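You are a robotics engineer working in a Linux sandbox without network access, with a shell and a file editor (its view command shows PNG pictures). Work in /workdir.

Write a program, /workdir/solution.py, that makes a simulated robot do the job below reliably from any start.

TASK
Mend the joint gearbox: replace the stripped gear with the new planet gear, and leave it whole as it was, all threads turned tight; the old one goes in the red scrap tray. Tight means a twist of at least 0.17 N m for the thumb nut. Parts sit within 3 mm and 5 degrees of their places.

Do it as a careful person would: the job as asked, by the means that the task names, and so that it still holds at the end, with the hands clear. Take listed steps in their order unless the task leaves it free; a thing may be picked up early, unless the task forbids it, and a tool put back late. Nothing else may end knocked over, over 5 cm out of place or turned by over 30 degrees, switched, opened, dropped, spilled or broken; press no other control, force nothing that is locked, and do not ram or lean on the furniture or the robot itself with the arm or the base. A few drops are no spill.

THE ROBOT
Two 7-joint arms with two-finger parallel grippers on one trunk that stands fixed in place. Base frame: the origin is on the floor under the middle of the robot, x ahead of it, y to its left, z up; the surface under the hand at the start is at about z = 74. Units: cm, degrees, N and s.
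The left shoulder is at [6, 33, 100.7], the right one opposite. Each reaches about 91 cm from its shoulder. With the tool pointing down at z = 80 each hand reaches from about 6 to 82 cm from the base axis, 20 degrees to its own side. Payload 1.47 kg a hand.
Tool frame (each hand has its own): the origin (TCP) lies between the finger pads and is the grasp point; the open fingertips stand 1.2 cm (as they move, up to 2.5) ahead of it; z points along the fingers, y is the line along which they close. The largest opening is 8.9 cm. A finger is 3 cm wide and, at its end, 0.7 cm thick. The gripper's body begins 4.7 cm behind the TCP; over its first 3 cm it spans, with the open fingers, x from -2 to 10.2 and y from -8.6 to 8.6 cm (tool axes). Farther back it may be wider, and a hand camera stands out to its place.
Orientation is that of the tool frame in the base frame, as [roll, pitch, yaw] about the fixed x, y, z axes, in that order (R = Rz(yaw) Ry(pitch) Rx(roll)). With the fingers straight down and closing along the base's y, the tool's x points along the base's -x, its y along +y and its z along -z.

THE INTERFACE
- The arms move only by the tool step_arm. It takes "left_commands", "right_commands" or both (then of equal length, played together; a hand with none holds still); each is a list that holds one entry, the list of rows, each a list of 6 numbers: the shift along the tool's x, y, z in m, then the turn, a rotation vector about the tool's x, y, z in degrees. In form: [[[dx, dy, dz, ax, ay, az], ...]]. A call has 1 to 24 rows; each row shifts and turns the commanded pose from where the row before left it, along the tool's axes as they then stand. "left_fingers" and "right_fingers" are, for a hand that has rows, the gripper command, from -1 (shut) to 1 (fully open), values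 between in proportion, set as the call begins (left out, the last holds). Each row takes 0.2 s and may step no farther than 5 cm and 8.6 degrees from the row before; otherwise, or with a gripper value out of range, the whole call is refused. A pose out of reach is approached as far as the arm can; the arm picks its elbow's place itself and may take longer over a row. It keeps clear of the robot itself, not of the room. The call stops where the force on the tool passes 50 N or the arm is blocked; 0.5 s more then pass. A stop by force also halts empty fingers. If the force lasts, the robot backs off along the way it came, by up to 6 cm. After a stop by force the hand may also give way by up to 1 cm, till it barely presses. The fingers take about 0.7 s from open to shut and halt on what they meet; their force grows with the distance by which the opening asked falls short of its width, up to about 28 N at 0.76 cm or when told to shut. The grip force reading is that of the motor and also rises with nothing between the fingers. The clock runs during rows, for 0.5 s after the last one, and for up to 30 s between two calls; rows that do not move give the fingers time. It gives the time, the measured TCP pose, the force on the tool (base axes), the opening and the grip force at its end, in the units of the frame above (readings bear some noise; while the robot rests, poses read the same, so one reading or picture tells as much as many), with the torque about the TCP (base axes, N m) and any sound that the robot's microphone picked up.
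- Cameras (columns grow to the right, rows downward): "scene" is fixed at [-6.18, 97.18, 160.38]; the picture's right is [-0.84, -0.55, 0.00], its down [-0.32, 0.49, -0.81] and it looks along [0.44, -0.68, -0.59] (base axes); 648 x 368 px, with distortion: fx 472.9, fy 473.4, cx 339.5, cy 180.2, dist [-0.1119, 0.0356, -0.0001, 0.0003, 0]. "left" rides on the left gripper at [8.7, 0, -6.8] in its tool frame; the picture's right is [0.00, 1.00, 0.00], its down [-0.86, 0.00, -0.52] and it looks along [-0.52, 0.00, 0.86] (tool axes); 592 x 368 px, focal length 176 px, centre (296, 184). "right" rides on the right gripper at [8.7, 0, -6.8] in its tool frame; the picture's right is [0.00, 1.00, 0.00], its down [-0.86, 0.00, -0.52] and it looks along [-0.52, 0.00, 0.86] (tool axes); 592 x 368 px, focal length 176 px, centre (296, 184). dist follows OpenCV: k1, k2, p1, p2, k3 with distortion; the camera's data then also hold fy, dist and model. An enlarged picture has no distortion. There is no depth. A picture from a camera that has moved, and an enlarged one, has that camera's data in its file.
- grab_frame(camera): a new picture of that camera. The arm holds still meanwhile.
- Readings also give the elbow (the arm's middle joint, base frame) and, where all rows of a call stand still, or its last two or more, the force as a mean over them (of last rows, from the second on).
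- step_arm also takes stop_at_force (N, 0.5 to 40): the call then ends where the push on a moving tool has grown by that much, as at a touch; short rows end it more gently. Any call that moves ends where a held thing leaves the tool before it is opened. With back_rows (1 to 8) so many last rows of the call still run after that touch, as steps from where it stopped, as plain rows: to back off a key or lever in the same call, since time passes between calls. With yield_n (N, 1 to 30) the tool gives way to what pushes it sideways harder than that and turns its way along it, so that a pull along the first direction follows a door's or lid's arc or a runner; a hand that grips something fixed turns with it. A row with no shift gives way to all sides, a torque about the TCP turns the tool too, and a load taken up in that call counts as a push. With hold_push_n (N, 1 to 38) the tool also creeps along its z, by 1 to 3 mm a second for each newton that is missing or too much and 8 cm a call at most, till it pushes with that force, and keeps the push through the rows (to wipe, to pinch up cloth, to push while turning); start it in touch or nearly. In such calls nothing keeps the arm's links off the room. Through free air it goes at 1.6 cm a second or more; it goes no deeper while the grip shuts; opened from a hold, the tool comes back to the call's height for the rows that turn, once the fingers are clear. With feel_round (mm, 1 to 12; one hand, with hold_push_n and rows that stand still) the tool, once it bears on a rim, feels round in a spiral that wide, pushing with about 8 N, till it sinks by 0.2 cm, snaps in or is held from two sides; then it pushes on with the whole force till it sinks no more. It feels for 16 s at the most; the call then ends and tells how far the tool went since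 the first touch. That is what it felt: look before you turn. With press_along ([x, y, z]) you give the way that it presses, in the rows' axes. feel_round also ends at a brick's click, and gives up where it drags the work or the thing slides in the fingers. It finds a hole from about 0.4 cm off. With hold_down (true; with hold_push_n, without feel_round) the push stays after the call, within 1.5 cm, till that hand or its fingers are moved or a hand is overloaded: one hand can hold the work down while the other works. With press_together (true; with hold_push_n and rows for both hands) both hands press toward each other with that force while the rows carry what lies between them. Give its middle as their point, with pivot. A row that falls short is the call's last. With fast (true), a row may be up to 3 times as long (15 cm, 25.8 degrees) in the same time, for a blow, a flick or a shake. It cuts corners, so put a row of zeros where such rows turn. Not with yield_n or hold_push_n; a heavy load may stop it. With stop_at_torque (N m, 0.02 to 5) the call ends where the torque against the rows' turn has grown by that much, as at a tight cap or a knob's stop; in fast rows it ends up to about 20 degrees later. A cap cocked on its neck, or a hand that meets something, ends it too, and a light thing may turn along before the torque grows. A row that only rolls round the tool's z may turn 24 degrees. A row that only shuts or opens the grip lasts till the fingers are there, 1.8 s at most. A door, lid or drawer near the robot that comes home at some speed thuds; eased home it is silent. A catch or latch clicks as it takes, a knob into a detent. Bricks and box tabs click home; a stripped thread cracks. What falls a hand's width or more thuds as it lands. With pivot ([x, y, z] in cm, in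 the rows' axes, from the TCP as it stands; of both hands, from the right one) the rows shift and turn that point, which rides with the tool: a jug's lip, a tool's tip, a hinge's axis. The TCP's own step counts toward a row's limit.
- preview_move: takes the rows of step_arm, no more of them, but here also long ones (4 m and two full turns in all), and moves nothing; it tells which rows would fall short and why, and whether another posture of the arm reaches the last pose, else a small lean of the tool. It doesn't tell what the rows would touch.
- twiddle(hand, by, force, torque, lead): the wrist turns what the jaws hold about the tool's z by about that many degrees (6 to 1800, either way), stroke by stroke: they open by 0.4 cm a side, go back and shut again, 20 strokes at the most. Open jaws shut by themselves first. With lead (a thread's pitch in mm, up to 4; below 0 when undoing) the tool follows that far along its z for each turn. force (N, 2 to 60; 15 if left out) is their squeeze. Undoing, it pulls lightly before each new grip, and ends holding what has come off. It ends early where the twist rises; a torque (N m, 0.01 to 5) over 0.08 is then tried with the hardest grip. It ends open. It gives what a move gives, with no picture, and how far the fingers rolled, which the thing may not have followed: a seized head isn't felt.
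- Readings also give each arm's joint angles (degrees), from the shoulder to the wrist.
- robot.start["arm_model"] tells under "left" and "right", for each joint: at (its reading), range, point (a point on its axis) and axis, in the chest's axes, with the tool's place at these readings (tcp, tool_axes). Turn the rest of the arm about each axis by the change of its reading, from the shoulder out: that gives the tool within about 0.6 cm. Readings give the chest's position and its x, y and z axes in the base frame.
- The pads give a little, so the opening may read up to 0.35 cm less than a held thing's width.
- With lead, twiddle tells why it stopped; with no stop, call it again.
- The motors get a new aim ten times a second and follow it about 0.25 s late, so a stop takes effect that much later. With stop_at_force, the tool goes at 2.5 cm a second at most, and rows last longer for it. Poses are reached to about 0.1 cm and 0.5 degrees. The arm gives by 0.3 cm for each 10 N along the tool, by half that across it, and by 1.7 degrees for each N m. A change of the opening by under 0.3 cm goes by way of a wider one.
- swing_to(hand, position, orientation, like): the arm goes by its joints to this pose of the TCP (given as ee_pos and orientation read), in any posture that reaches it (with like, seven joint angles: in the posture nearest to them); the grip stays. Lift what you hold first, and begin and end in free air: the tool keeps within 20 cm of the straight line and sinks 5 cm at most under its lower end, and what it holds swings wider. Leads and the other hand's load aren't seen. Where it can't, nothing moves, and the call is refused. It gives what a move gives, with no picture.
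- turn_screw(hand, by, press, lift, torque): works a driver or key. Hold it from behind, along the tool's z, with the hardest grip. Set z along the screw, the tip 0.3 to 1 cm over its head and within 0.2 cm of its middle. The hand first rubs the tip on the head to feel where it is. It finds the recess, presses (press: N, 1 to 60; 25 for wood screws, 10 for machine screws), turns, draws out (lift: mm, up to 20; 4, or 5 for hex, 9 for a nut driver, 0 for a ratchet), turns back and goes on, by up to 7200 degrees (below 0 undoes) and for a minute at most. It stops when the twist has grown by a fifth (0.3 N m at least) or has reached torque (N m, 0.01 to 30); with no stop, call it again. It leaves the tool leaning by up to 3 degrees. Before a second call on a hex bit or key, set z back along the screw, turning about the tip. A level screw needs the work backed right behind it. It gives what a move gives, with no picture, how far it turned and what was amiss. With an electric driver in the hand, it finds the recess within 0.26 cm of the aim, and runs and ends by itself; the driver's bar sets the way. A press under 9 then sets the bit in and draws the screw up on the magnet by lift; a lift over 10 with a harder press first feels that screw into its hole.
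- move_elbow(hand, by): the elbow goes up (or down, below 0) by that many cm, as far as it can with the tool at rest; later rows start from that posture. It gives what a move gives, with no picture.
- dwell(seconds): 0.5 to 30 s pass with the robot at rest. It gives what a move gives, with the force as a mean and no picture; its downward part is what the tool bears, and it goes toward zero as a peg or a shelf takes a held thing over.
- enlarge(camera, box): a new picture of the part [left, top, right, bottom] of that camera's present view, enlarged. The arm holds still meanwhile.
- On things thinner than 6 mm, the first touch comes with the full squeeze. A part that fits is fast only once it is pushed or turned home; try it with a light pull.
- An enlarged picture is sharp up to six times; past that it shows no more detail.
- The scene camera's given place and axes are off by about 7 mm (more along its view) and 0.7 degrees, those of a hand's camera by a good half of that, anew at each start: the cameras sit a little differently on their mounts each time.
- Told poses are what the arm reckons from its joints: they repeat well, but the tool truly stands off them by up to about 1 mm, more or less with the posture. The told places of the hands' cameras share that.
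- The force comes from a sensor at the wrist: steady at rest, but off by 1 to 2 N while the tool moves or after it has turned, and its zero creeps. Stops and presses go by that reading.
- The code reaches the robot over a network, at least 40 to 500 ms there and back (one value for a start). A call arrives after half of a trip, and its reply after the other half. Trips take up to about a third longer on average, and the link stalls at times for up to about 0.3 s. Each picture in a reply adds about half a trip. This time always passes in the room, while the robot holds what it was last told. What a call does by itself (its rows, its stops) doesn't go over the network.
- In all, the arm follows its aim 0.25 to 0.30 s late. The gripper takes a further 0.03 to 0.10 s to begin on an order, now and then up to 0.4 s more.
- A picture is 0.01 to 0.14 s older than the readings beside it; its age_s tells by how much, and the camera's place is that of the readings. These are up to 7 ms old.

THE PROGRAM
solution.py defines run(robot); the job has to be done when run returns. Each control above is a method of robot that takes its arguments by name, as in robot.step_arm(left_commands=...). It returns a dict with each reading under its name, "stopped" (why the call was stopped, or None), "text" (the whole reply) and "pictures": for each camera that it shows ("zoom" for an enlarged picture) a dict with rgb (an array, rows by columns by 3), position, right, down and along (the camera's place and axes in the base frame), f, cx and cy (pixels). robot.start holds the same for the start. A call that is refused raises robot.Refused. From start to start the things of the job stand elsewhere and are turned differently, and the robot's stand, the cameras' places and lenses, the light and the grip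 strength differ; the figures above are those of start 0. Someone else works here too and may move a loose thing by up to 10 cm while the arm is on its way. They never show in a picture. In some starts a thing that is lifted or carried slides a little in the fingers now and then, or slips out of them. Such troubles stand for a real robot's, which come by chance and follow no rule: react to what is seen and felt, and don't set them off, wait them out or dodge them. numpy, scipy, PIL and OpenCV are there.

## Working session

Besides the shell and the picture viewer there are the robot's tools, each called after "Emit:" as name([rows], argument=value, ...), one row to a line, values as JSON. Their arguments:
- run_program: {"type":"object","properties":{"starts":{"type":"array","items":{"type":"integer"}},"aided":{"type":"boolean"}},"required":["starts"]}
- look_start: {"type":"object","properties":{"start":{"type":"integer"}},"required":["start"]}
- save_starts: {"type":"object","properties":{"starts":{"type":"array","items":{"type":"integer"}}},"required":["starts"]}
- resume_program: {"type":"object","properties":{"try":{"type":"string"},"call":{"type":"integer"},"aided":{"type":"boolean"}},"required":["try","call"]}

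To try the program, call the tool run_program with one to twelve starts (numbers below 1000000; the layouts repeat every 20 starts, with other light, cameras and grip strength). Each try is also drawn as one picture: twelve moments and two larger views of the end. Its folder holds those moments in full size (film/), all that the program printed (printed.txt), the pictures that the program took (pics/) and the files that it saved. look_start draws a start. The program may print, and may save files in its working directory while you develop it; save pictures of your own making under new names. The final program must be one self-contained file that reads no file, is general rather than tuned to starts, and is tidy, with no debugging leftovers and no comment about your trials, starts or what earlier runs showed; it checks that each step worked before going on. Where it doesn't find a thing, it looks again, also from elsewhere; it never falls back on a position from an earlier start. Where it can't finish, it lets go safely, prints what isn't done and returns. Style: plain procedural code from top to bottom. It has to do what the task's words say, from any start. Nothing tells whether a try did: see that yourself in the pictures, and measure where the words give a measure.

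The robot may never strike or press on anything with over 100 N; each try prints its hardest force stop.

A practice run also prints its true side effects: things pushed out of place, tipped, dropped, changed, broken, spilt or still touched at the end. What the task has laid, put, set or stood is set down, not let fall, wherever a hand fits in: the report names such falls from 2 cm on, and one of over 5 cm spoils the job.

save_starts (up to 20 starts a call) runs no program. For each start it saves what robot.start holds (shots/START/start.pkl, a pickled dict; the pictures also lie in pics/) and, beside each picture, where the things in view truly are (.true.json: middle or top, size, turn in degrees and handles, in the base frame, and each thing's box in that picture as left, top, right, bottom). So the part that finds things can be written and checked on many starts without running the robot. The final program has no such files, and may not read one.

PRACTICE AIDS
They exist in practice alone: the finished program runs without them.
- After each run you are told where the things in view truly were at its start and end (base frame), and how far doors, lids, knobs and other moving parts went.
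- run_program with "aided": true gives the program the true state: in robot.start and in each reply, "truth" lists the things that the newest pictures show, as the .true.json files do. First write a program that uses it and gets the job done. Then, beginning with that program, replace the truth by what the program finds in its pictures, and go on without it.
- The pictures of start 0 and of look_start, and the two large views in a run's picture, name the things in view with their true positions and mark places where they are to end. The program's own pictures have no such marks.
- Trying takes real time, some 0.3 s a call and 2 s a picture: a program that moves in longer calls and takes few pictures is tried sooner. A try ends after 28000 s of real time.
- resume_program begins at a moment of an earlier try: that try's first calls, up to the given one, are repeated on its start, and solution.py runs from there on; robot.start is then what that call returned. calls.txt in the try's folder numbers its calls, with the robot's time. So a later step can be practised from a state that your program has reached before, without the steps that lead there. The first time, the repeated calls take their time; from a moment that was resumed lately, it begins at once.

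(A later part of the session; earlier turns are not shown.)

View /workdir/pics/m.png

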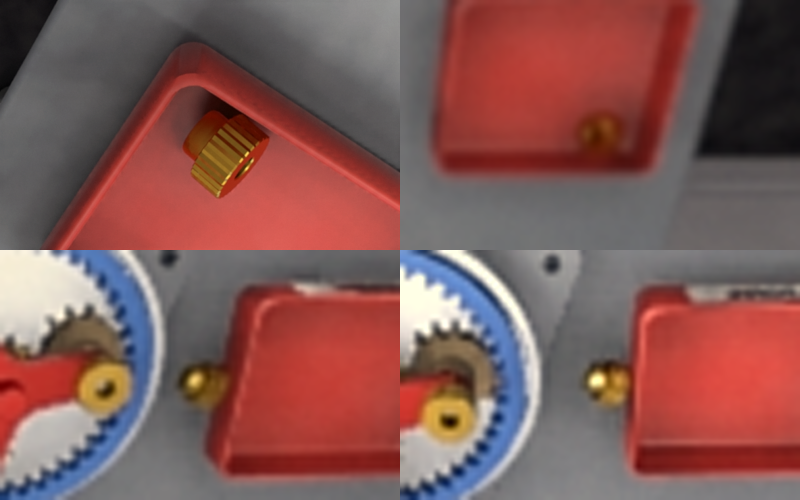

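```bash
cd /workdir/dev && wc -l main.py && sed -n 1,460p main.py
```

```text
1347 main.py
"""Replace the stripped planet gear of the joint gearbox.

The three thumb nuts and the keeper plate are taken off and set on the table,
the stripped gear goes into the scrap tray, the new gear onto its pin, and the
plate and the nuts go back on. Everything is found with the hand cameras.
Lengths are in cm and angles in degrees, in the base frame unless noted.
"""
from contextlib import suppress
from itertools import product
from types import SimpleNamespace

import cv2
import numpy as np
from numpy.linalg import norm
from scipy import ndimage, optimize
from scipy.spatial.distance import cdist
from scipy.spatial.transform import Rotation

TABLE = 74.0
TRAY_FLOOR, TRAY_RIM = TABLE + 0.4, TABLE + 3.0
BOX_FLOOR = TABLE + 4.3             # the gears rest on it
CLEAR = BOX_FLOOR + 6.3             # whatever is higher passes over the gearbox
CARRIER = 4.05                      # from the gearbox's axis to each stud
RING_TEETH, GEAR_TEETH = 42, 15
PITCH, THREAD = 0.125, 0.81         # a nut's travel in one turn, and in all
STROKE = 300                        # the wrist's roll between two grips
TORQUES = (0.26, 0.25, 0.23, 0.21)  # N m; 0.17 is asked for, and weak fingers slip at the first
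SEATED = 0.3                        # a part this close over its seat is home
OPEN = 8.88
REACH = 67.0                        # level distance from a shoulder, tool down
SHOULDER = {"left": np.array([6, 33, 0.0]), "right": np.array([6, -33, 0.0])}
MIRROR = {"left": -1, "right": 1}   # the left arm's joints count the other way
REST = {"left": (32, 48, 110), "right": (32, -48, 110)}
LOOKOUTS = [(38, -6, 113), (32, 8, 108), (34, -24, 108), (48, -4, 108)]
LEANS = range(-35, 56, 5)           # what the wrist and the table allow
TRIES = 10
FACETS = 48
UP, LEVEL, STILL = np.array([0, 0, 1.0]), np.eye(3), np.zeros(6)
BLUENESS, REDNESS = np.float32([-1, 0, 1]), np.float32([1, -1, 0])

now = SimpleNamespace()             # what is known of the robot and the work


class Trouble(Exception):
    """A step went wrong and has to be begun again."""


class FellShort(Trouble):
    """The arm did not get to a pose."""


class Buried(Trouble):
    """A part has fallen into the gearbox, and the keeper plate is in the way."""


# ---------------------------------------------------------------- geometry

def turn(vector):
    return Rotation.from_rotvec(vector, degrees=True).as_matrix()


def heading(angle):
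    a = np.radians(angle)
    return np.stack([np.cos(a), np.sin(a), np.zeros_like(a)], -1)


def bearing(vector):
    return np.degrees(np.arctan2(vector[1], vector[0]))


def wrap(angle, period=360):
    return (angle + period / 2) % period - period / 2


def apart(a, b):
    """Level distance."""
    return norm((a - b)[..., :2], axis=-1)


def at_height(point, z):
    return np.array([point[0], point[1], z], float)


def tilt(rot):
    """How far a part's axis leans from upright."""
    return np.degrees(np.arccos(np.clip(rot[2, 2], -1, 1)))


def down(yaw, lean=0):
    """The tool pointing down with its camera facing along yaw; lean lifts the camera."""
    return turn(yaw * UP) @ np.diag([-1.0, 1, -1]) @ turn([0, lean, 0])


def yaw_and_lean(rot):
    """Split a tool orientation into its yaw and the rotation vector that leans it."""
    axis = np.cross(-UP, rot[:, 2])
    lean = axis / max(norm(axis), 1e-9) * np.degrees(np.arctan2(norm(axis), -rot[2, 2]))
    return bearing(-(turn(-lean) @ rot)[:, 0]), lean


def grid(centre, half, cell):
    steps = np.arange(-half, half + cell / 2, cell)
    x, y = np.meshgrid(steps, steps, indexing="ij")
    return centre + np.stack([x, y, 0 * x], -1)


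# ------------------------------------------------------------------ shapes
# An outline has a row for each edge point: x, y, z, the outward normal, and
# the height at which the edge shows instead when its wall faces the camera.
# A solid is a list of convex pieces, each the hull of one or more drums.
# A part's origin is the middle of its underside.

def circle(radius, z, count, at=(0, 0), hole=False):
    out = heading(np.arange(count) * 360 / count)
    return np.column_stack([radius * out + [*at, z], -out if hole else out, np.full(count, z)])


def segment(a, b, z, foot, count):
    a, b = np.array(a), np.array(b)
    dx, dy = (b - a) / norm(b - a)
    return np.array([[*(a + (b - a) * (i + 0.5) / count), z, -dy, dx, 0, foot] for i in range(count)])


def star(pieces, arms):
    """Mirror half an arm's outline and repeat it round the axis."""
    half = np.vstack(pieces)
    arm = np.vstack([half, half * [1, -1, 1, 1, -1, 1, 1]])
    turns = turn(np.outer(np.arange(arms) * 360 / arms, UP))
    return np.vstack([np.column_stack([arm[:, :3] @ r, arm[:, 3:6] @ r, arm[:, 6]]) for r in turns])


def shifted(outline, by):
    return outline + [*by, 0, 0, 0, by[2]]


def drum(radius, low, high, at=(0, 0)):
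    return np.vstack([circle(radius, z, FACETS, at[:2])[:, :3] for z in (low, high)])


STUDS = CARRIER * heading(np.array([0.0, 120, 240]))
RING = circle(7.49, 1.14, 120)
STUD_TOP = circle(0.3, 4.1, 24)
HUB = np.vstack([circle(0.635, 2.6, 48, hole=True), circle(1.085, 2.57, 48)])
TEETH = star([segment((2.0, 0.24), (2.25, 0.2), 1.0, 0.2, 1),
              segment((2.25, 0.2), (2.5, 0.07), 1.0, 0.2, 2)], GEAR_TEETH)

# seat: height over the gearbox's floor; grip, width: the TCP's height and the
# opening when the part is held upright; period: the turn that leaves it alike;
# shown: the least share of the outline that is seen when it is held or mounted.
NUT = dict(
    outline=np.vstack([circle(0.455, 1.8, 40, hole=True), circle(1.157, 1.8, 47)]),
    solid=[drum(1.16, 0.7, 1.8), drum(0.78, 0, 0.7)],
    tint=None, radius=1.2, height=1.8, area=4.5, seat=3.2, grip=2.9, width=2.4, period=None, shown=0.72)
GEAR = dict(
    outline=HUB,
    solid=[drum(2.3, 0.1, 1.1), drum(1.1, 1.1, 2.6)],
    tint=None, radius=2.5, height=2.6, area=15, seat=0.0, grip=3.95, width=2.2, period=24, shown=0.55)
PLATE = dict(
    outline=star([segment((1.1, 1.19), (CARRIER, 1.07), 0.58, 0.58, 8),
                  circle(1.07, 0.58, 32, (CARRIER, 0))[1:9],
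                  circle(0.48, 0.58, 20, (CARRIER, 0), hole=True)[1:10]], 3),
    solid=[np.vstack([drum(1.15, 0, 0.6, s * stud) for s in (0, 0.5, 1)]) for stud in STUDS]
    + [drum(0.8, 0.6, 1.9)],
    tint=REDNESS, radius=5.2, height=1.9, area=30, seat=2.6, grip=3.35, width=1.6, period=120, shown=0.42)
SUN_SOLID = [drum(2.05, 0.1, 1.2), drum(1.0, 1.2, 2.6)]


def new_part(name, kind, colour, stud):
    return SimpleNamespace(**kind, name=name, colour=colour, stud=stud,
                           pos=None, rot=LEVEL, mounted=False)


def stud_yaw(stud):
    return now.box_yaw + 120 * stud


def seat_of(part):
    offset = 0 if part.stud is None else CARRIER * heading(stud_yaw(part.stud))
    return now.box + offset + part.seat * UP


def middle_of(part):
    return part.pos + part.rot[:, 2] * part.height / 2


def in_tray(point):
    return bool(np.all(abs((point - now.tray) @ now.tray_rot)[:2] < now.tray_half))


def ground_at(point):
    """The height of what a loose part would lie on."""
    return BOX_FLOOR if apart(point, now.box) < 7.5 else TRAY_FLOOR if in_tray(point) else TABLE


def known_things(but):
    """Colour and convex pieces of all things whose places are known, lowest first."""
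    bottom = grid(np.zeros(3), 1, 0.1) * [*now.tray_half, 0]
    walls = [np.vstack([side - 0.4 * UP, side + 2.6 * UP]) for side in (*bottom[::20], *bottom.swapaxes(0, 1)[::20])]
    things = [("red", [bottom[::20, ::20].reshape(-1, 3), *walls], now.tray, now.tray_rot),
              ("gold", SUN_SOLID, now.box, LEVEL)]
    things += [("cream", GEAR["solid"], now.box + CARRIER * heading(stud_yaw(k)), LEVEL)
               for k in range(3) if k != now.old.stud]
    things += [(p.colour, p.solid, p.pos, p.rot) for p in now.parts if p is not but and p.pos is not None]
    things.sort(key=lambda thing: thing[2][2])
    return [(colour, [pos + piece @ rot.T for piece in solid]) for colour, solid, pos, rot in things]


# ---------------------------------------------------------------- pictures

def with_mount(view, mount):
    """The view with its camera shifted and turned along the camera's own axes."""
    return {**view, "eye": view["eye"] + view["axes"] @ mount[:3], "axes": view["axes"] @ turn(mount[3:])}


def as_view(picture):
    view = dict(image=picture["rgb"] * now.balance[now.hand], eye=np.array(picture["position"]),
                axes=np.column_stack([picture[axis] for axis in ("right", "down", "along")]),
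                f=picture["f"], centre=np.array([picture["cx"], picture["cy"]]))
    return with_mount(view, now.mount.get(now.hand, STILL))


def project(view, points):
    local = (points - view["eye"]) @ view["axes"]
    return view["centre"] + view["f"] * local[..., :2] / np.maximum(local[..., 2:], 0.1)


def sample(view, points, image=None):
    """What the picture (or a mask of it) shows at a 2-D array of points; NaN outside."""
    uv = project(view, points).astype(np.float32)
    image = view["image"] if image is None else image.astype(np.float32)
    return cv2.remap(image, uv[..., 0], uv[..., 1], cv2.INTER_LINEAR, borderValue=(np.nan,) * 3)


def wide_view():
    """The working hand's whole picture; notes where its camera sits on the tool."""
    view = as_view(now.robot.grab_frame(camera=now.hand)["pictures"][now.hand])
    pos, rot = tool_pose()
    now.camera = {**view, "eye": (view["eye"] - pos) @ rot, "axes": rot.T @ view["axes"]}
    return view


def close_view(point, radius):
    """An enlarged picture of what lies within radius of a point."""
    pos, rot = tool_pose()
    camera, local = now.camera, (point - pos) @ rot
    size = np.array(camera["image"].shape[1::-1])
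    depth = max((local - camera["eye"]) @ camera["axes"][:, 2], 1)
    half = size * min(radius * camera["f"] / depth / size[1], 0.45)
    middle = np.clip(project(camera, local), half, size - half)
    box = [int(v) for v in (*(middle - half), *(middle + half))]
    return as_view(now.robot.enlarge(camera=now.hand, box=box)["pictures"]["zoom"])


def colour_mask(view, colour):
    smooth = cv2.GaussianBlur(view["image"], (0, 0), 1.0) / 255
    h, s, v = cv2.split(cv2.cvtColor(smooth, cv2.COLOR_RGB2HSV))
    warm = (h > 20) & (h < 80)
    return {"blue": (h > 200) & (h < 235) & (s > 0.3) & (v > 0.15),
            "red": ((h > 345) | (h < 14)) & (s > 0.45) & (v > 0.1),
            "gold": warm & ((s > 0.56) & (v > 0.06) | (s > 0.22) & (v > 0.85)),
            "brown": warm & (h < 50) & (s > 0.28) & (s < 0.56) & (v > 0.08) & (v < 0.85),
            "cream": warm & (s > 0.08) & (s < 0.24) & (v > 0.15),
            "glare": (v > 0.88) & (s < 0.22),
            "grey": s < 0.13}[colour]


def share(view, colour, points):
    """The share of the points that show the colour."""
    return np.nan_to_num(sample(view, points[None], colour_mask(view, colour))).mean()


def silhouette(view, pieces, shape):
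    mask = np.zeros(shape, np.uint8)
    for piece in pieces:
        corners = np.clip(project(view, piece) * 16, -1e5, 1e5).astype(np.int32)
        cv2.fillConvexPoly(mask, cv2.convexHull(corners), 1, shift=4)
    return mask


# ------------------------------------------------------- matching outlines

def visible_edges(view, outline, pos, rot):
    points, normals = outline[:, :3].copy(), outline[:, 3:6]
    wall_seen = (((view["eye"] - pos) @ rot - points) * normals).sum(1) > 0
    points[wall_seen, 2] = outline[wall_seen, 6]
    return points, normals


def contrast(inner, outer, tint):
    """The step in one tint, or in any colour if tint is None."""
    return np.nan_to_num(norm(inner - outer, axis=-1) if tint is None else (inner - outer) @ tint)


def search(view, outline, places, gap, yaws=(0,), tint=None):
    """Of the places and yaws, the pose at which the outline lies best on edges."""
    places, results = np.reshape(places, (-1, 1, 3)), []
    for yaw in yaws:
        rot = turn(yaw * UP)
        points, normals = visible_edges(view, outline, places.mean((0, 1)), rot)
        points, out = places + points @ rot.T, gap * normals @ rot.T
        across, along = (contrast(sample(view, points - d), sample(view, points + d), tint)
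                         for d in (out, np.cross(out, UP)))
        score = ((across - abs(along)) / (abs(across) + abs(along) + 30)).mean(1)
        results.append((score.max(), places[score.argmax(), 0], rot))
    return max(results, key=lambda result: result[0])


def edge_hits(view, outline, pos, rot, reach, tint):
    """For outline points with an edge within reach: point, normal and the edge's camera ray."""
    points, normals = visible_edges(view, outline, pos, rot)
    step = norm(pos - view["eye"]) / view["f"] / 2
    count = int(reach / step) + 6
    offsets = np.arange(-count, count + 1) * step
    lines = pos + (points[:, None] + offsets[:, None] * normals[:, None]) @ rot.T
    profile = ndimage.gaussian_filter1d(sample(view, lines), 2, axis=1)
    slope = contrast(profile[:, :-2], profile[:, 2:], tint)
    before, here, after, offsets = slope[:, :-2], slope[:, 1:-1], slope[:, 2:], offsets[2:-2]
    peak = (here >= before) & (here > after) & (before > 0) & (after > 0) & (here > 1.5)
    best = np.arange(len(points)), np.argmax(peak * here / (1 + (2 * offsets / reach) ** 2), 1)
    exact = offsets + step / 2 * (after - before) / np.maximum(2 * here - before - after, 1e-6)
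    rays = (pos + (points + exact[best][:, None] * normals) @ rot.T - view["eye"]) @ view["axes"]
    return points[peak[best]], normals[peak[best]], rays[peak[best]]


def misfit(view, hits, pos, rot):
    """How far outside the outline each edge lies."""
    points, normals, rays = hits
    eye, rays = (view["eye"] - pos) @ rot, rays @ view["axes"].T @ rot
    seen = eye + rays * ((points[:, 2] - eye[2]) / rays[:, 2])[:, None]
    return ((seen - points) * normals).sum(1)


def fit(view, outline, pos, rot, spread, reach, tint=None):
    """Refine a pose whose x, y, z and yaw may be off by spread.

    Returns the pose and the share of the outline that then lies on edges.
    """
    def pose(x):
        return pos + x[:3] * spread[:3], turn(x[3] * spread[3] * UP) @ rot

    def errors(x, hits):
        return np.r_[misfit(view, hits, *pose(x)) / noise, x]

    noise, x = max(0.025, 0.7 * norm(pos - view["eye"]) / view["f"]), np.zeros(4)
    for narrow, loss in ((1, "soft_l1"), (0.5, "cauchy"), (0.3, "cauchy"), (0, "cauchy")):
        hits = edge_hits(view, outline, *pose(x), max(narrow * reach, 2 * noise), tint)
        x = optimize.least_squares(errors, x, loss=loss, args=(hits,)).x
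    return *pose(x), np.sum(abs(misfit(view, hits, *pose(x))) < 1.5 * noise) / len(outline)


def shows_colour(view, part, pos):
    """Whether the top of the part, standing at pos, has the part's colour."""
    face = pos + circle(0.36 * part.width, part.height, 24)[:, :3]
    return share(view, part.colour, face) + share(view, "glare", face) > 0.5


def match_part(view, part, places, yaws, least):
    """The pose of the part if it stands upright at one of the places, else None."""
    gap, slack = (0.2, 10) if part is now.plate else (0.06, 0)
    _, pos, rot = search(view, part.outline, places, gap, yaws, part.tint)
    pos, rot, quality = fit(view, part.outline, pos, rot, (1, 1, 0, slack), 2 * gap, part.tint)
    return (pos, rot) if quality > least and (part is now.held or shows_colour(view, part, pos)) else None


def height_on_plumb(view, part, seen, plumb):
    """The height of a part that was matched at one point and is known to stand straight over or under another."""
    sight = seen + part.outline[0, 2] * UP - view["eye"]
    return seen[2] + sight[2] * (plumb - seen)[:2] @ sight[:2] / norm(sight[:2]) ** 2


def match_ring(view, near, half):
    """The gearbox's place as told by its blue ring, or None."""
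    slack = 0.0 if now.hand in now.mount else 0.7       # an uncalibrated camera misjudges the height too
    places = np.stack([grid(near + z * UP, half, 0.2) for z in np.unique(slack * np.arange(-2, 3))])
    _, pos, _ = search(view, RING, places, 0.2, tint=BLUENESS)
    pos, _, quality = fit(view, RING, pos, LEVEL, (5, 5, slack, 0), 0.3, BLUENESS)
    return pos if quality > 0.3 and share(view, "blue", pos + RING[:, :3] * 0.95) > 0.3 else None


# ------------------------------------------------------------------ moving

def reading(name):
    return np.array(now.reply[f"{now.hand}_{name}"], float)


def tool_pose():
    return reading("ee_pos"), Rotation.from_euler("xyz", reading("orientation"), degrees=True).as_matrix()


def tool_yaw():
    return yaw_and_lean(tool_pose()[1])[0]


def wrist_for(pos, yaw):
    """The last joint's angle at a pose, with the elbow up; its range is about 180 each way."""
    return wrap(180 + bearing(pos - SHOULDER[now.hand]) - yaw)


def wrist_angle():
    """The angle that the last joint would now have with the elbow up."""
    joint = MIRROR[now.hand] * reading("joint angles")[6]
    return joint + wrap(wrist_for(tool_pose()[0], tool_yaw()) - joint)


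def follow_held():
    """Move the held part's pose along with the tool; notice if the part is gone."""
    part, (pos, rot) = now.held, tool_pose()
    part.pos, part.rot = pos + rot @ now.grip[0], rot @ now.grip[1]
    if reading("gripper_width") < 0.3:
        now.held = None
        raise Trouble(f"the {part.name} slipped out of the fingers")


def play(rows, width=None, **options):
    """Run rows (cm and degrees, tool axes). True if a stop that was asked for ended them."""
    if width is not None:
        options[f"{now.hand}_fingers"] = float(min(width / OPEN, 1) * 2 - 1)
    for first in range(0, len(rows), 24):
        batch = np.array(rows[first:first + 24]) / [100, 100, 100, 1, 1, 1]
        options[f"{now.hand}_commands"] = [batch.tolist()]
        now.reply = now.robot.step_arm(**options)
        stop = now.reply["stopped"]
        if now.held:
            follow_held()
        if stop and "left the tool" in stop:
            return False
        if stop and "as was asked" not in stop and "torque grew" not in stop and "feel_round" not in options:
            raise Trouble(stop)
        if stop:
            return True
    return False


def move(pos, rot, step=4.0, may_unwind=False, **options):
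    """Go straight to a pose. True if a touch ended the move before it."""
    shoulder = SHOULDER[now.hand]
    for _ in range(3):
        start, frame = tool_pose()
        (yaw, lean), (end_yaw, end_lean) = yaw_and_lean(frame), yaw_and_lean(rot)
        swing = wrap(end_yaw - yaw)
        wrist = wrist_angle() + bearing(pos - shoulder) - bearing(start - shoulder) - swing
        if may_unwind and abs(wrist) > 183:
            swing += 360 * np.sign(wrist)
        count = int(max(norm(pos - start) / step, (abs(swing) + norm(end_lean - lean)) / 8)) + 1
        rows = []
        for done in np.arange(1, count + 1) / count:
            after = turn(lean + done * (end_lean - lean)) @ down(yaw + done * swing)
            twist = Rotation.from_matrix(frame.T @ after).as_rotvec(degrees=True)
            rows.append(np.r_[(pos - start) @ frame / count, twist])
            frame = after
        if play(rows + [STILL], **options):
            return True
        if norm(tool_pose()[0] - pos) < 0.35 and norm(tool_pose()[1] - rot) < 0.06:
            return False
    raise FellShort("the arm does not get to its pose")


def roll(angle, along_thread=False, width=None, **options):
    """Turn about the tool's axis, clockwise above 0; new fingers are set first."""
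    count = int(abs(angle) / 23.9) + 1
```

```bash
cd /workdir/dev && sed -n 460,900p main.py
```

```text
    count = int(abs(angle) / 23.9) + 1
    row = [0, 0, along_thread * PITCH * angle / 360 / count, 0, 0, angle / count]
    return play([STILL] * (0 if width is None else 3) + [row] * count, width, **options)


def hang(rot):
    """How far the fingers, or what they hold, reach below the TCP."""
    points = np.array([[-1.2, 0, 2.5], [1.2, 0, 2.5]])
    if now.held:
        points = np.vstack([points, now.grip[0] + np.vstack(now.held.solid) @ now.grip[1].T])
    return -(points @ rot[2]).min()


def rise():
    """Straight up, till the hand and its load would pass over the gearbox."""
    pos, rot = tool_pose()
    if pos[2] < CLEAR + hang(rot) - 0.3:
        if move(at_height(pos, CLEAR + hang(rot)), rot, 0.5, stop_at_force=15):
            now.held = None                             # what is caught is not pulled at again
            raise Trouble("the hand caught on something on its way up")


def travel(pos, rot, width=None):
    """Go to a pose, or to over it if it is low, passing above everything."""
    rise()
    pos = at_height(pos, max(pos[2], CLEAR + hang(rot)))
    step = 2.0 if now.held else 4.0
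    try:
        move(pos, rot, step, may_unwind=True, width=width)
    except FellShort:
        go_high(LOOKOUTS[0])
        move(pos, rot, step, may_unwind=True, width=width)


def lower(pos, rot, beyond, force):
    """Down to a pose, and gently on by up to beyond, till a touch. Returns the height over the pose."""
    if not move(pos + 0.7 * UP, rot, 0.4, stop_at_force=6):
        move(pos - beyond * UP, rot, 0.15, stop_at_force=force)
    return tool_pose()[0][2] - pos[2]


def in_reach(pos):
    """The nearest point at the same height that the working hand reaches."""
    shoulder = at_height(SHOULDER[now.hand], pos[2])
    most = np.sqrt(REACH ** 2 - max(pos[2] - 78, 0) ** 2)
    return shoulder + (pos - shoulder) * np.clip(apart(pos, shoulder), 20, most) / apart(pos, shoulder)


def go_high(place):
    """Swing to a high place, ending with the elbow up and the camera facing ahead."""
    with suppress(FellShort):                           # the swing also frees an arm that is at a joint's end
        rise()
        pos, rot = tool_pose()
        move(in_reach(at_height(pos, max(pos[2], 102))), rot, width=None if now.held else OPEN)
    place, side = in_reach(np.array(place, float)), MIRROR[now.hand]
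    posture = np.array([side * bearing(place - SHOULDER[now.hand]) - 25, 0, 25, 100, 0, 90, side * wrist_for(place, 0)])
    try:
        now.reply = now.robot.swing_to(hand=now.hand, position=place.tolist(), orientation=[180, 0, 180],
                                       like=posture.tolist())
    except now.robot.Refused:
        move(place, down(0), may_unwind=True)
    if now.held:
        follow_held()


# ------------------------------------------------------- room for the hand

def obstacles(but):
    """What the hand has to keep off, as columns: x, y, top, radius."""
    rim = now.box + circle(6.9, 1.2, 36)[:, :3]
    foot = at_height(now.box, TABLE + 1.2) + grid(np.zeros(3), 6.4, 1.6).reshape(-1, 3) @ turn(-now.box_yaw * UP)
    groups = [(now.box[None], 8.6), (rim, 0.9), (foot, 1.8), (now.clutter, 1),
              (now.box + 4.1 * UP + CARRIER * heading(stud_yaw(np.arange(3.0))), 0.6)]
    for piece in (piece for _, pieces in known_things(but) for piece in pieces):
        top = at_height(piece.mean(0), piece[:, 2].max())
        groups += [(piece[::1 + len(piece) // FACETS], 0.15), (top[None], apart(piece, top).min())]
    return np.vstack([np.column_stack([tops, np.full(len(tops), radius)]) for tops, radius in groups])


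def hand_points(width):
    """Points of the hand in the tool frame, each with the room it should have beside and under it."""
    fingers = [(x, side * (width / 2 + y), 2.5 - up, 0.8, 0.2) for up in np.arange(0, 4.1, 0.4)
               for y in (0, 0.8 + 0.57 * up) for side in (-1, 1) for x in (-1.4, -0.7, 0, 0.7, 1.4)]
    body = [(x, y, z, 2.5, 1.5) for z, back in ((-4.7, -2), (-9, -4.5), (-16, -8), (-24, -15))
            for x in np.linspace(back, 10.2, 6) for y in np.linspace(-8, 8, 7)]
    return np.array(fingers + body)


def crowding(pos, rot, width, columns):
    """0 where the hand has ample room, rising to 2 as it comes near something, and over 4 where it touches."""
    hand = hand_points(width)
    points = pos + hand[:, :3] @ rot.T
    columns = columns[columns[:, 2] > pos[2] - 3.5 + np.maximum(apart(columns[:, :3], pos) - 16, 0) / 2]
    beside, under = cdist(points[:, :2], columns[:, :2]) - columns[:, 3], points[:, 2:] - columns[:, 2]
    room = np.maximum(beside / hand[:, 3:4], under / hand[:, 4:]).min(initial=1)
    return 2 * (1 - room) ** 2 + 2 * (room < 0)


def roomiest(options, but=None):
    """Of the options (position, orientation, opening, cost), the best for room, reach and turning.

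    A grasp that has just failed is avoided.
    """
    columns, wrist_now = obstacles(but), wrist_angle()

    def effort(option):
        pos, rot, _, cost = option
        cost += sum(norm(pos - was) < 0.4 and norm(rot - how) < 0.6 for was, how in now.tried)
        wrist, outward = wrist_for(pos, yaw_and_lean(rot)[0]), pos - SHOULDER[now.hand]
        if tilt(-rot) > 37:                             # such fingers have to point away from the shoulder
            cost += max(abs(wrap(bearing(rot[:, 2]) - bearing(outward))) - 45, 45 - norm(outward[:2]), 0) / 10
        return cost + norm(in_reach(pos) - pos) / 4 + abs(wrist - wrist_now) / 1500 + max(abs(wrist) - 140, 0) / 300

    least, best = np.inf, None
    for option in sorted(options, key=effort):
        if effort(option) >= least:
            break
        cost = effort(option) + crowding(*option[:3], columns)
        if cost < least:
            least, best = cost, option
    if best is None:
        raise Trouble("no pose of the hand will do")
    return best[:3]


def look_from_above(point, height, radius):
    """A close view with the camera that high, nearly straight over the point."""
    options = [(point + (8.7 - 0.22 * height) * heading(yaw) + (height - 6.8) * UP, down(yaw), OPEN, 0)
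               for yaw in tool_yaw() + np.arange(0.0, 360, 30)]
    pos, rot, _ = roomiest(options, now.held)
    travel(in_reach(pos), rot)
    return close_view(point, radius)


def free_spots(part):
    """Some places on the bare table for the part, each with its cost."""
    free = now.bare & (apart(now.map, now.box) > 11.5)
    for other in now.parts:
        if other is not part and other.pos is not None:
            free &= apart(now.map, other.pos) > other.radius + 0.5
    room = 0.5 * ndimage.distance_transform_edt(free) - part.radius
    to_edge = 0.5 * ndimage.distance_transform_edt(now.table) - part.radius
    stretch = apart(now.map, SHOULDER[now.hand])
    cost = apart(now.map, part.pos) + 8 * np.maximum(3.5 - room, 0) + 3 * np.maximum(10 - to_edge, 0)
    cost += sum(np.maximum(apart(now.map, shoulder) - 60, 0) for shoulder in SHOULDER.values())
    cost[(room < 0.5) | (stretch < 27) | (stretch > 60)] = np.inf
    spots = []
    while len(spots) < 12 and np.isfinite(cost.min()):
        best = np.unravel_index(cost.argmin(), cost.shape)
        spots.append((now.map[best], cost[best] / 60))
        cost[apart(now.map, now.map[best]) < 5] = np.inf
    if not spots:
        raise Trouble(f"there is no room on the table for the {part.name}")
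    return spots


# ------------------------------------------- the table, the tray, the gearbox

def map_table(view):
    """Note where the table is, where it is bare, and how high other things on it may stand."""
    light = np.nan_to_num(sample(view, now.map, cv2.GaussianBlur(view["image"].max(2), (0, 0), 1.0)))
    grey = sample(view, now.map, colour_mask(view, "grey")) > 0.5
    light /= np.percentile(light[grey & (apart(now.map, now.box) < 25)], 65)
    plain = grey & (light > 0.62) & (light < 1.3) & (ndimage.morphological_gradient(light, 3) < 0.13)
    dark, _ = ndimage.label(ndimage.binary_opening(light < 0.5, np.ones((5, 5))))
    floor = np.isin(dark, dark[0]) & (dark > 0)
    near_edge = int(np.percentile(floor.sum(0), 30)) + 8
    floor[near_edge:] = np.maximum.accumulate(floor[near_edge:])      # the wall is as grey as the table
    now.table = ~np.maximum.accumulate(floor[::-1])[::-1]
    now.bare = plain & now.table
    other = now.table & ~plain & (apart(now.map, now.box) > 12) & (apart(now.map, now.tray) > 9)
    depth = 0.5 * ndimage.distance_transform_edt(ndimage.binary_closing(other, iterations=2))
    now.clutter = (now.map + np.minimum(2 * depth, 27)[..., None] * UP)[::3, ::3][depth[::3, ::3] > 0]


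def spot_box(view):
    """Roughly where the blue ring is, or None."""
    places = now.map + (BOX_FLOOR - TABLE) * UP
    blue = np.nan_to_num(sample(view, places + 1.2 * UP, colour_mask(view, "blue")))
    radius = norm(grid(np.zeros(3), 9.5, 0.5), axis=-1)
    band, beside = abs(radius - 6.9) < 0.5, abs(abs(radius - 6.9) - 2) < 0.5
    score = cv2.filter2D(blue, -1, band / band.sum() - beside / beside.sum())
    return places.reshape(-1, 3)[score.argmax()] if score.max() > 0.45 else None


def spot_tray(view):
    """Note the tray's place if the view shows all of it."""
    places = grid(at_height(now.map.mean((0, 1)), TRAY_RIM), 45, 0.25)
    red = ndimage.binary_fill_holes(sample(view, places, colour_mask(view, "red")) > 0.5)
    blobs, count = ndimage.label(ndimage.binary_opening(red, norm(grid(np.zeros(3), 2, 0.25), axis=-1) <= 2))
    for label in range(1, count + 1):
        centre, size, yaw = cv2.minAreaRect(places[blobs == label][:, :2].astype(np.float32))
        if 8.5 < min(size) < 12.5 and 10.5 < max(size) < 15:
            now.tray, now.tray_rot = at_height(centre, TRAY_FLOOR), turn(yaw * UP)
            now.tray_half = np.array([5.8, 4.8] if size[0] > size[1] else [4.8, 5.8])
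            return True
    return False


def lookouts():
    """Whole pictures of the table from one high place after another."""
    for place in LOOKOUTS:
        go_high(place)
        yield wide_view()


def survey():
    """Find the gearbox and the tray from high up, and map the table."""
    box, tray_seen = None, False
    for view in lookouts():
        tray_seen = spot_tray(view) or tray_seen
        if box is None:
            box, overview = spot_box(view), view
        if box is not None and tray_seen:
            break
    if box is None or now.tray is None:
        raise Trouble("the gearbox or the scrap tray is not to be seen")
    if now.box is None or apart(box, now.box) > 1.2:
        now.box = box
    if not now.held:
        map_table(overview)


def carrier_outline():
    """The tops of the three studs, or of the nuts that cover them."""
    return np.vstack([shifted(nut.outline, stud + (nut.pos[2] - BOX_FLOOR) * UP) if nut.mounted
                      else shifted(STUD_TOP, stud) for nut, stud in zip(now.nuts, STUDS)])


def place_box(pos, yaw):
    """Note the gearbox's pose; the parts on it go along."""
    now.box, now.box_yaw = pos, yaw
    for part in now.parts:
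        if part.mounted:
            part.pos, part.rot = at_height(seat_of(part), part.pos[2]), turn(yaw * UP)


def carrier_yaw(view, centre):
    """Which way the studs stand, whatever is on them."""
    stack = np.vstack([STUD_TOP, HUB[::2], shifted(NUT["outline"][::2], NUT["seat"] * UP)])
    outline = np.vstack([shifted(stack, stud) for stud in STUDS] + [shifted(PLATE["outline"], PLATE["seat"] * UP)])
    _, _, rot = search(view, outline, grid(centre, 0.07, 0.07), 0.07, now.box_yaw + np.arange(-60, 60))
    return bearing(rot[:, 0])


def view_ring():
    """Look down on the gearbox, wherever it now is. Returns the view and the ring's place."""
    for _ in range(3):
        view = look_from_above(now.box + UP, 20, 10)
        centre = match_ring(view, now.box, 2.4)
        if centre is not None:
            return view, at_height(centre, BOX_FLOOR)
        survey()
    raise Trouble("the gearbox's ring is not to be made out")


def locate_box():
    """Measure the gearbox's pose. Returns the view."""
    view, centre = view_ring()
    pos, rot, _ = fit(view, carrier_outline(), centre, turn(carrier_yaw(view, centre) * UP), (0.05, 0.05, 0, 1), 0.12)
    place_box(pos, bearing(rot[:, 0]))
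    return view


def box_in_place():
    """Whether the ring, seen from where the hand is, still lies where it was measured."""
    centre = match_ring(close_view(now.box, 10), now.box, 0.6)
    return centre is not None and apart(centre, now.box) < 0.25


def calibrate():
    """Work out how the hand's camera truly sits, from views all round the gearbox's ring."""
    _, centre = view_ring()
    first = tool_yaw() + wrist_angle() - 140 * np.sign(wrist_angle())
    way, seen = np.sign(wrist_angle()), []
    for swing, ahead, aside, height in ((0, 3, 0, 22), (0, 4, 4, 13), (90, 4, -4, 13), (135, 1, 0, 11),
                                        (180, 4, 0, 13), (180, 0, 0, 20), (270, 1, 0, 11)):
        yaw = first + way * swing
        travel(in_reach(centre + ahead * heading(yaw) + aside * heading(yaw + 90) + height * UP), down(yaw))
        view = close_view(centre + UP, 10)
        pos = match_ring(view, centre, 2.4)
        if pos is None:
            raise Trouble("the gearbox's ring was lost from sight")
        seen.append((view, edge_hits(view, RING, pos, LEVEL, 0.5, BLUENESS)))

    def errors(x):
        return np.concatenate([misfit(with_mount(view, x[:6]), hits, at_height(x[6:], BOX_FLOOR), LEVEL)
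                               for view, hits in seen])

    best = optimize.least_squares(errors, np.r_[STILL, centre[:2]], loss="soft_l1", f_scale=0.02)
    if np.percentile(abs(best.fun), 90) > 0.07:
        raise Trouble("the views of the gearbox do not agree")
    now.mount[now.hand], now.box = best.x[:6], at_height(best.x[6:], BOX_FLOOR)


def stretch_to(hand, points):
    """How far the arm has to reach; next to the other shoulder counts as far."""
    other = SHOULDER[hand] * [1, -1, 1]
    return max(max(apart(point, SHOULDER[hand]), 96 - apart(point, other)) for point in points)


def switch_to(hand):
    """Rest the other hand and balance this one's colours on the grey table."""
    now.hand = "left" if hand == "right" else "right"
    go_high(REST[now.hand])
    now.hand = hand
    view = next(lookouts())
    colours = sample(view, grid(at_height(LOOKOUTS[0], TABLE), 18, 0.5)).reshape(-1, 3)
    colours = colours[colours.min(1) > 50]
    now.balance[hand] = now.balance[hand] * np.median(colours.mean(1, keepdims=True) / colours, 0)


def use_hand_for(*points):
    """Go on with a calibrated hand that reaches the points; the present one if it does so with ease."""
    best = min(SHOULDER, key=lambda hand: stretch_to(hand, points))
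    if stretch_to(now.hand, points) > max(REACH - 3, stretch_to(best, points)):
        switch_to(best)
    if now.hand not in now.mount:
        calibrate()


# ------------------------------------------------------------ finding parts

def evidence(view, part):
    """Per pixel: 1 for the part's colour where no known thing explains it, -1 where the part is not."""
    coloured = colour_mask(view, part.colour)
    explained, hidden = np.zeros_like(coloured), np.zeros_like(coloured)
    margin = np.ones((2 * int(0.25 * view["f"] / (view["eye"][2] - BOX_FLOOR)) + 3,) * 2, np.uint8)
    for colour, pieces in known_things(part):
        mask = silhouette(view, pieces, coloured.shape)
        if colour == part.colour:
            explained |= cv2.dilate(mask, margin) > 0
        else:
            explained &= cv2.erode(mask, margin) == 0
            hidden |= mask > 0
    explained |= colour_mask(view, "glare") & (silhouette(view, [now.box + drum(8.4, 0, 1.2)], hidden.shape) > 0)
    return np.where(coloured, np.where(explained, 0, 1), np.where(hidden, -0.5, -1)).astype(np.float32)


def sightings(view, part):
    """Places of blobs that have the part's colour and about its size, the likeliest first."""
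    blobs = cv2.morphologyEx((evidence(view, part) > 0).astype(np.uint8), cv2.MORPH_OPEN, np.ones((3, 3)))
    _, _, stats, centres = cv2.connectedComponentsWithStats(blobs)
    found = []
    for pixels, centre in zip(stats[1:, cv2.CC_STAT_AREA], centres[1:]):
        ray = view["axes"] @ [*(centre - view["centre"]) / view["f"], 1]
        high, low = ((z + 1 - view["eye"][2]) / min(ray[2], -0.01) for z in (BOX_FLOOR + 1, TABLE))
        on_box = apart(view["eye"] + high * ray, now.box) < 8.5
        depth = high if on_box else low
        place, grain = view["eye"] + depth * ray, depth / view["f"]
        size = pixels * grain ** 2 / norm(ray) / part.area
        around = now.bare[now.table & (abs(apart(now.map, place) - part.radius - 2) < 1)]
        on_table = around.sum() > 0.25 * around.size or apart(place, now.box) < 12 or in_tray(place)
        reached = min(stretch_to(hand, [place]) for hand in SHOULDER) < REACH + 3
        if 0.25 < size < 2.2 and reached and (grain < 0.1 if on_box else on_table):
            found.append((abs(np.log(size)) + (0 if part.pos is None else apart(place, part.pos) / 20), place))
    return [place for _, place in sorted(found, key=lambda item: item[0])][:3]


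def upright_grasps(part, pos):
    return [(pos + part.grip * UP, down(tool_yaw() + by), part.width + 1.2, 0) for by in range(0, 360, 15)]


def stands_free(part):
    """Whether the part, as last seen, stands upright on the table or in the tray, and open to a plain grasp."""
    hindered = apart(part.pos, now.box) < 10.5 or any(apart(part.pos, was) < 0.5 for was, _ in now.tried)
    return tilt(part.rot) < 0.1 and part.pos[2] < TABLE + 0.5 and not hindered


def stands_near(part, place):
    """Look from over a place; note the part's pose if it stands upright there."""
    place = at_height(place, ground_at(place))
    pos, rot, _ = roomiest(upright_grasps(part, place), part)
    travel(in_reach(pos), rot, OPEN)
    view = close_view(place + UP, part.radius + 2.5)
    cell, yaws = (0.07, [0]) if part.tint is None else (0.2, bearing(part.rot[:, 0]) + np.arange(-60, 60, 5))
    pose = match_part(view, part, grid(place, 1.8, cell), yaws, 0.8)
    if pose:
        part.pos, part.rot = pose
    if pose and part is now.new:
        _, _, rot = search(view, TEETH, part.pos, 0.06, range(part.period))
        _, part.rot, quality = fit(view, TEETH, part.pos, rot, (0, 0, 0, 5), 0.1)
        return quality > 0.4
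    return pose is not None


def fit_silhouettes(part, seen, place):
    """The pose whose silhouettes cover most evidence in the views, and the mean evidence within them."""
    points, waist = np.vstack(part.solid), part.solid[0][:, 2].mean()
    alone = apart(place, now.box) > 11 + part.radius and apart(place, now.tray) > 8 + part.radius

    def origin(middle, rot):
        pos, least = middle - waist * rot[:, 2], ground_at(middle) - (points @ rot[2]).min()
        return at_height(pos, least if alone else max(pos[2], least))

    def overlap(middle, rot):
        pos = origin(middle, rot)
        masks = [silhouette(view, [pos + piece[::2] @ rot.T for piece in part.solid], w.shape) for view, w in seen]
        areas = [cv2.countNonZero(mask) for mask in masks]
        return sum(cv2.mean(w, mask)[0] * area for (_, w), mask, area in zip(seen, masks, areas)), sum(areas)

    def climb(middle, rot, largest, steps):
        score = overlap(middle, rot)
        for size in np.geomspace(largest, largest / 8, steps):
            trial = middle + now.random.normal(0, 0.3 * size, 3), turn(now.random.normal(0, 15 * size, 3)) @ rot
            result = overlap(*trial)
            if result > score:
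                score, (middle, rot) = result, trial
        return score, middle, rot

    space = np.vstack([grid(place + z * UP, part.radius + 2, 0.25) for z in np.arange(-3, 4, 0.25)])
    votes = sum(np.nan_to_num(sample(view, space, cv2.GaussianBlur(w, (0, 0), 10)), nan=-1) for view, w in seen)
    middle = space[votes > votes.max() - 0.3].mean(0)
    starts = [turn(spin * UP) @ turn([0, lean, 0]) for lean in range(0, 181, 45) for spin in range(0, 360, 72)]
    rough = sorted((climb(middle, rot, 1.5, 150) for rot in starts), key=lambda result: result[0])
    fine = [climb(middle, rot @ turn([flip, 0, 0]), 0.5, 400) for _, middle, rot in rough[-4:] for flip in (0, 180)]
    (score, area), middle, rot = max(fine, key=lambda result: result[0])
    if alone and part is not now.plate and tilt(rot) > 155:       # it can only stand right on its head
        rot = turn([180, 0, 0])
    return origin(middle, rot), rot, score / max(area, 1)


def lies_near(part, place):
    """Look from four sides; note the part's pose, however it lies, if its silhouettes are there."""
    yaw, seen = bearing(place - SHOULDER[now.hand]) - 50 * MIRROR[now.hand], []
    for ahead, aside in ((2, 10), (5, 0), (2, -10), (-4, 0)):
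        pos = place + ahead * heading(yaw) + aside * heading(yaw + 90)
        with suppress(FellShort):
            travel(in_reach(at_height(pos, max(place[2] + 11, CLEAR + 4))), down(yaw), OPEN)
        view = close_view(place, 1.5 * part.radius + 3)
        weights = cv2.resize(evidence(view, part), None, fx=0.5, fy=0.5, interpolation=cv2.INTER_AREA)
        seen.append(({**view, "f": view["f"] / 2, "centre": view["centre"] / 2 - 0.25}, weights))
    pos, rot, agreement = fit_silhouettes(part, seen, place)
    there = agreement > (0.25 if apart(place, now.box) < 12 else 0.55)
    if there:
        alike = [rot @ turn(by * UP) for by in range(0, 360, part.period or 360)]
        part.pos, part.rot = pos, min(alike, key=lambda turned: norm(turned - part.rot))
    return there


def search_views():
```

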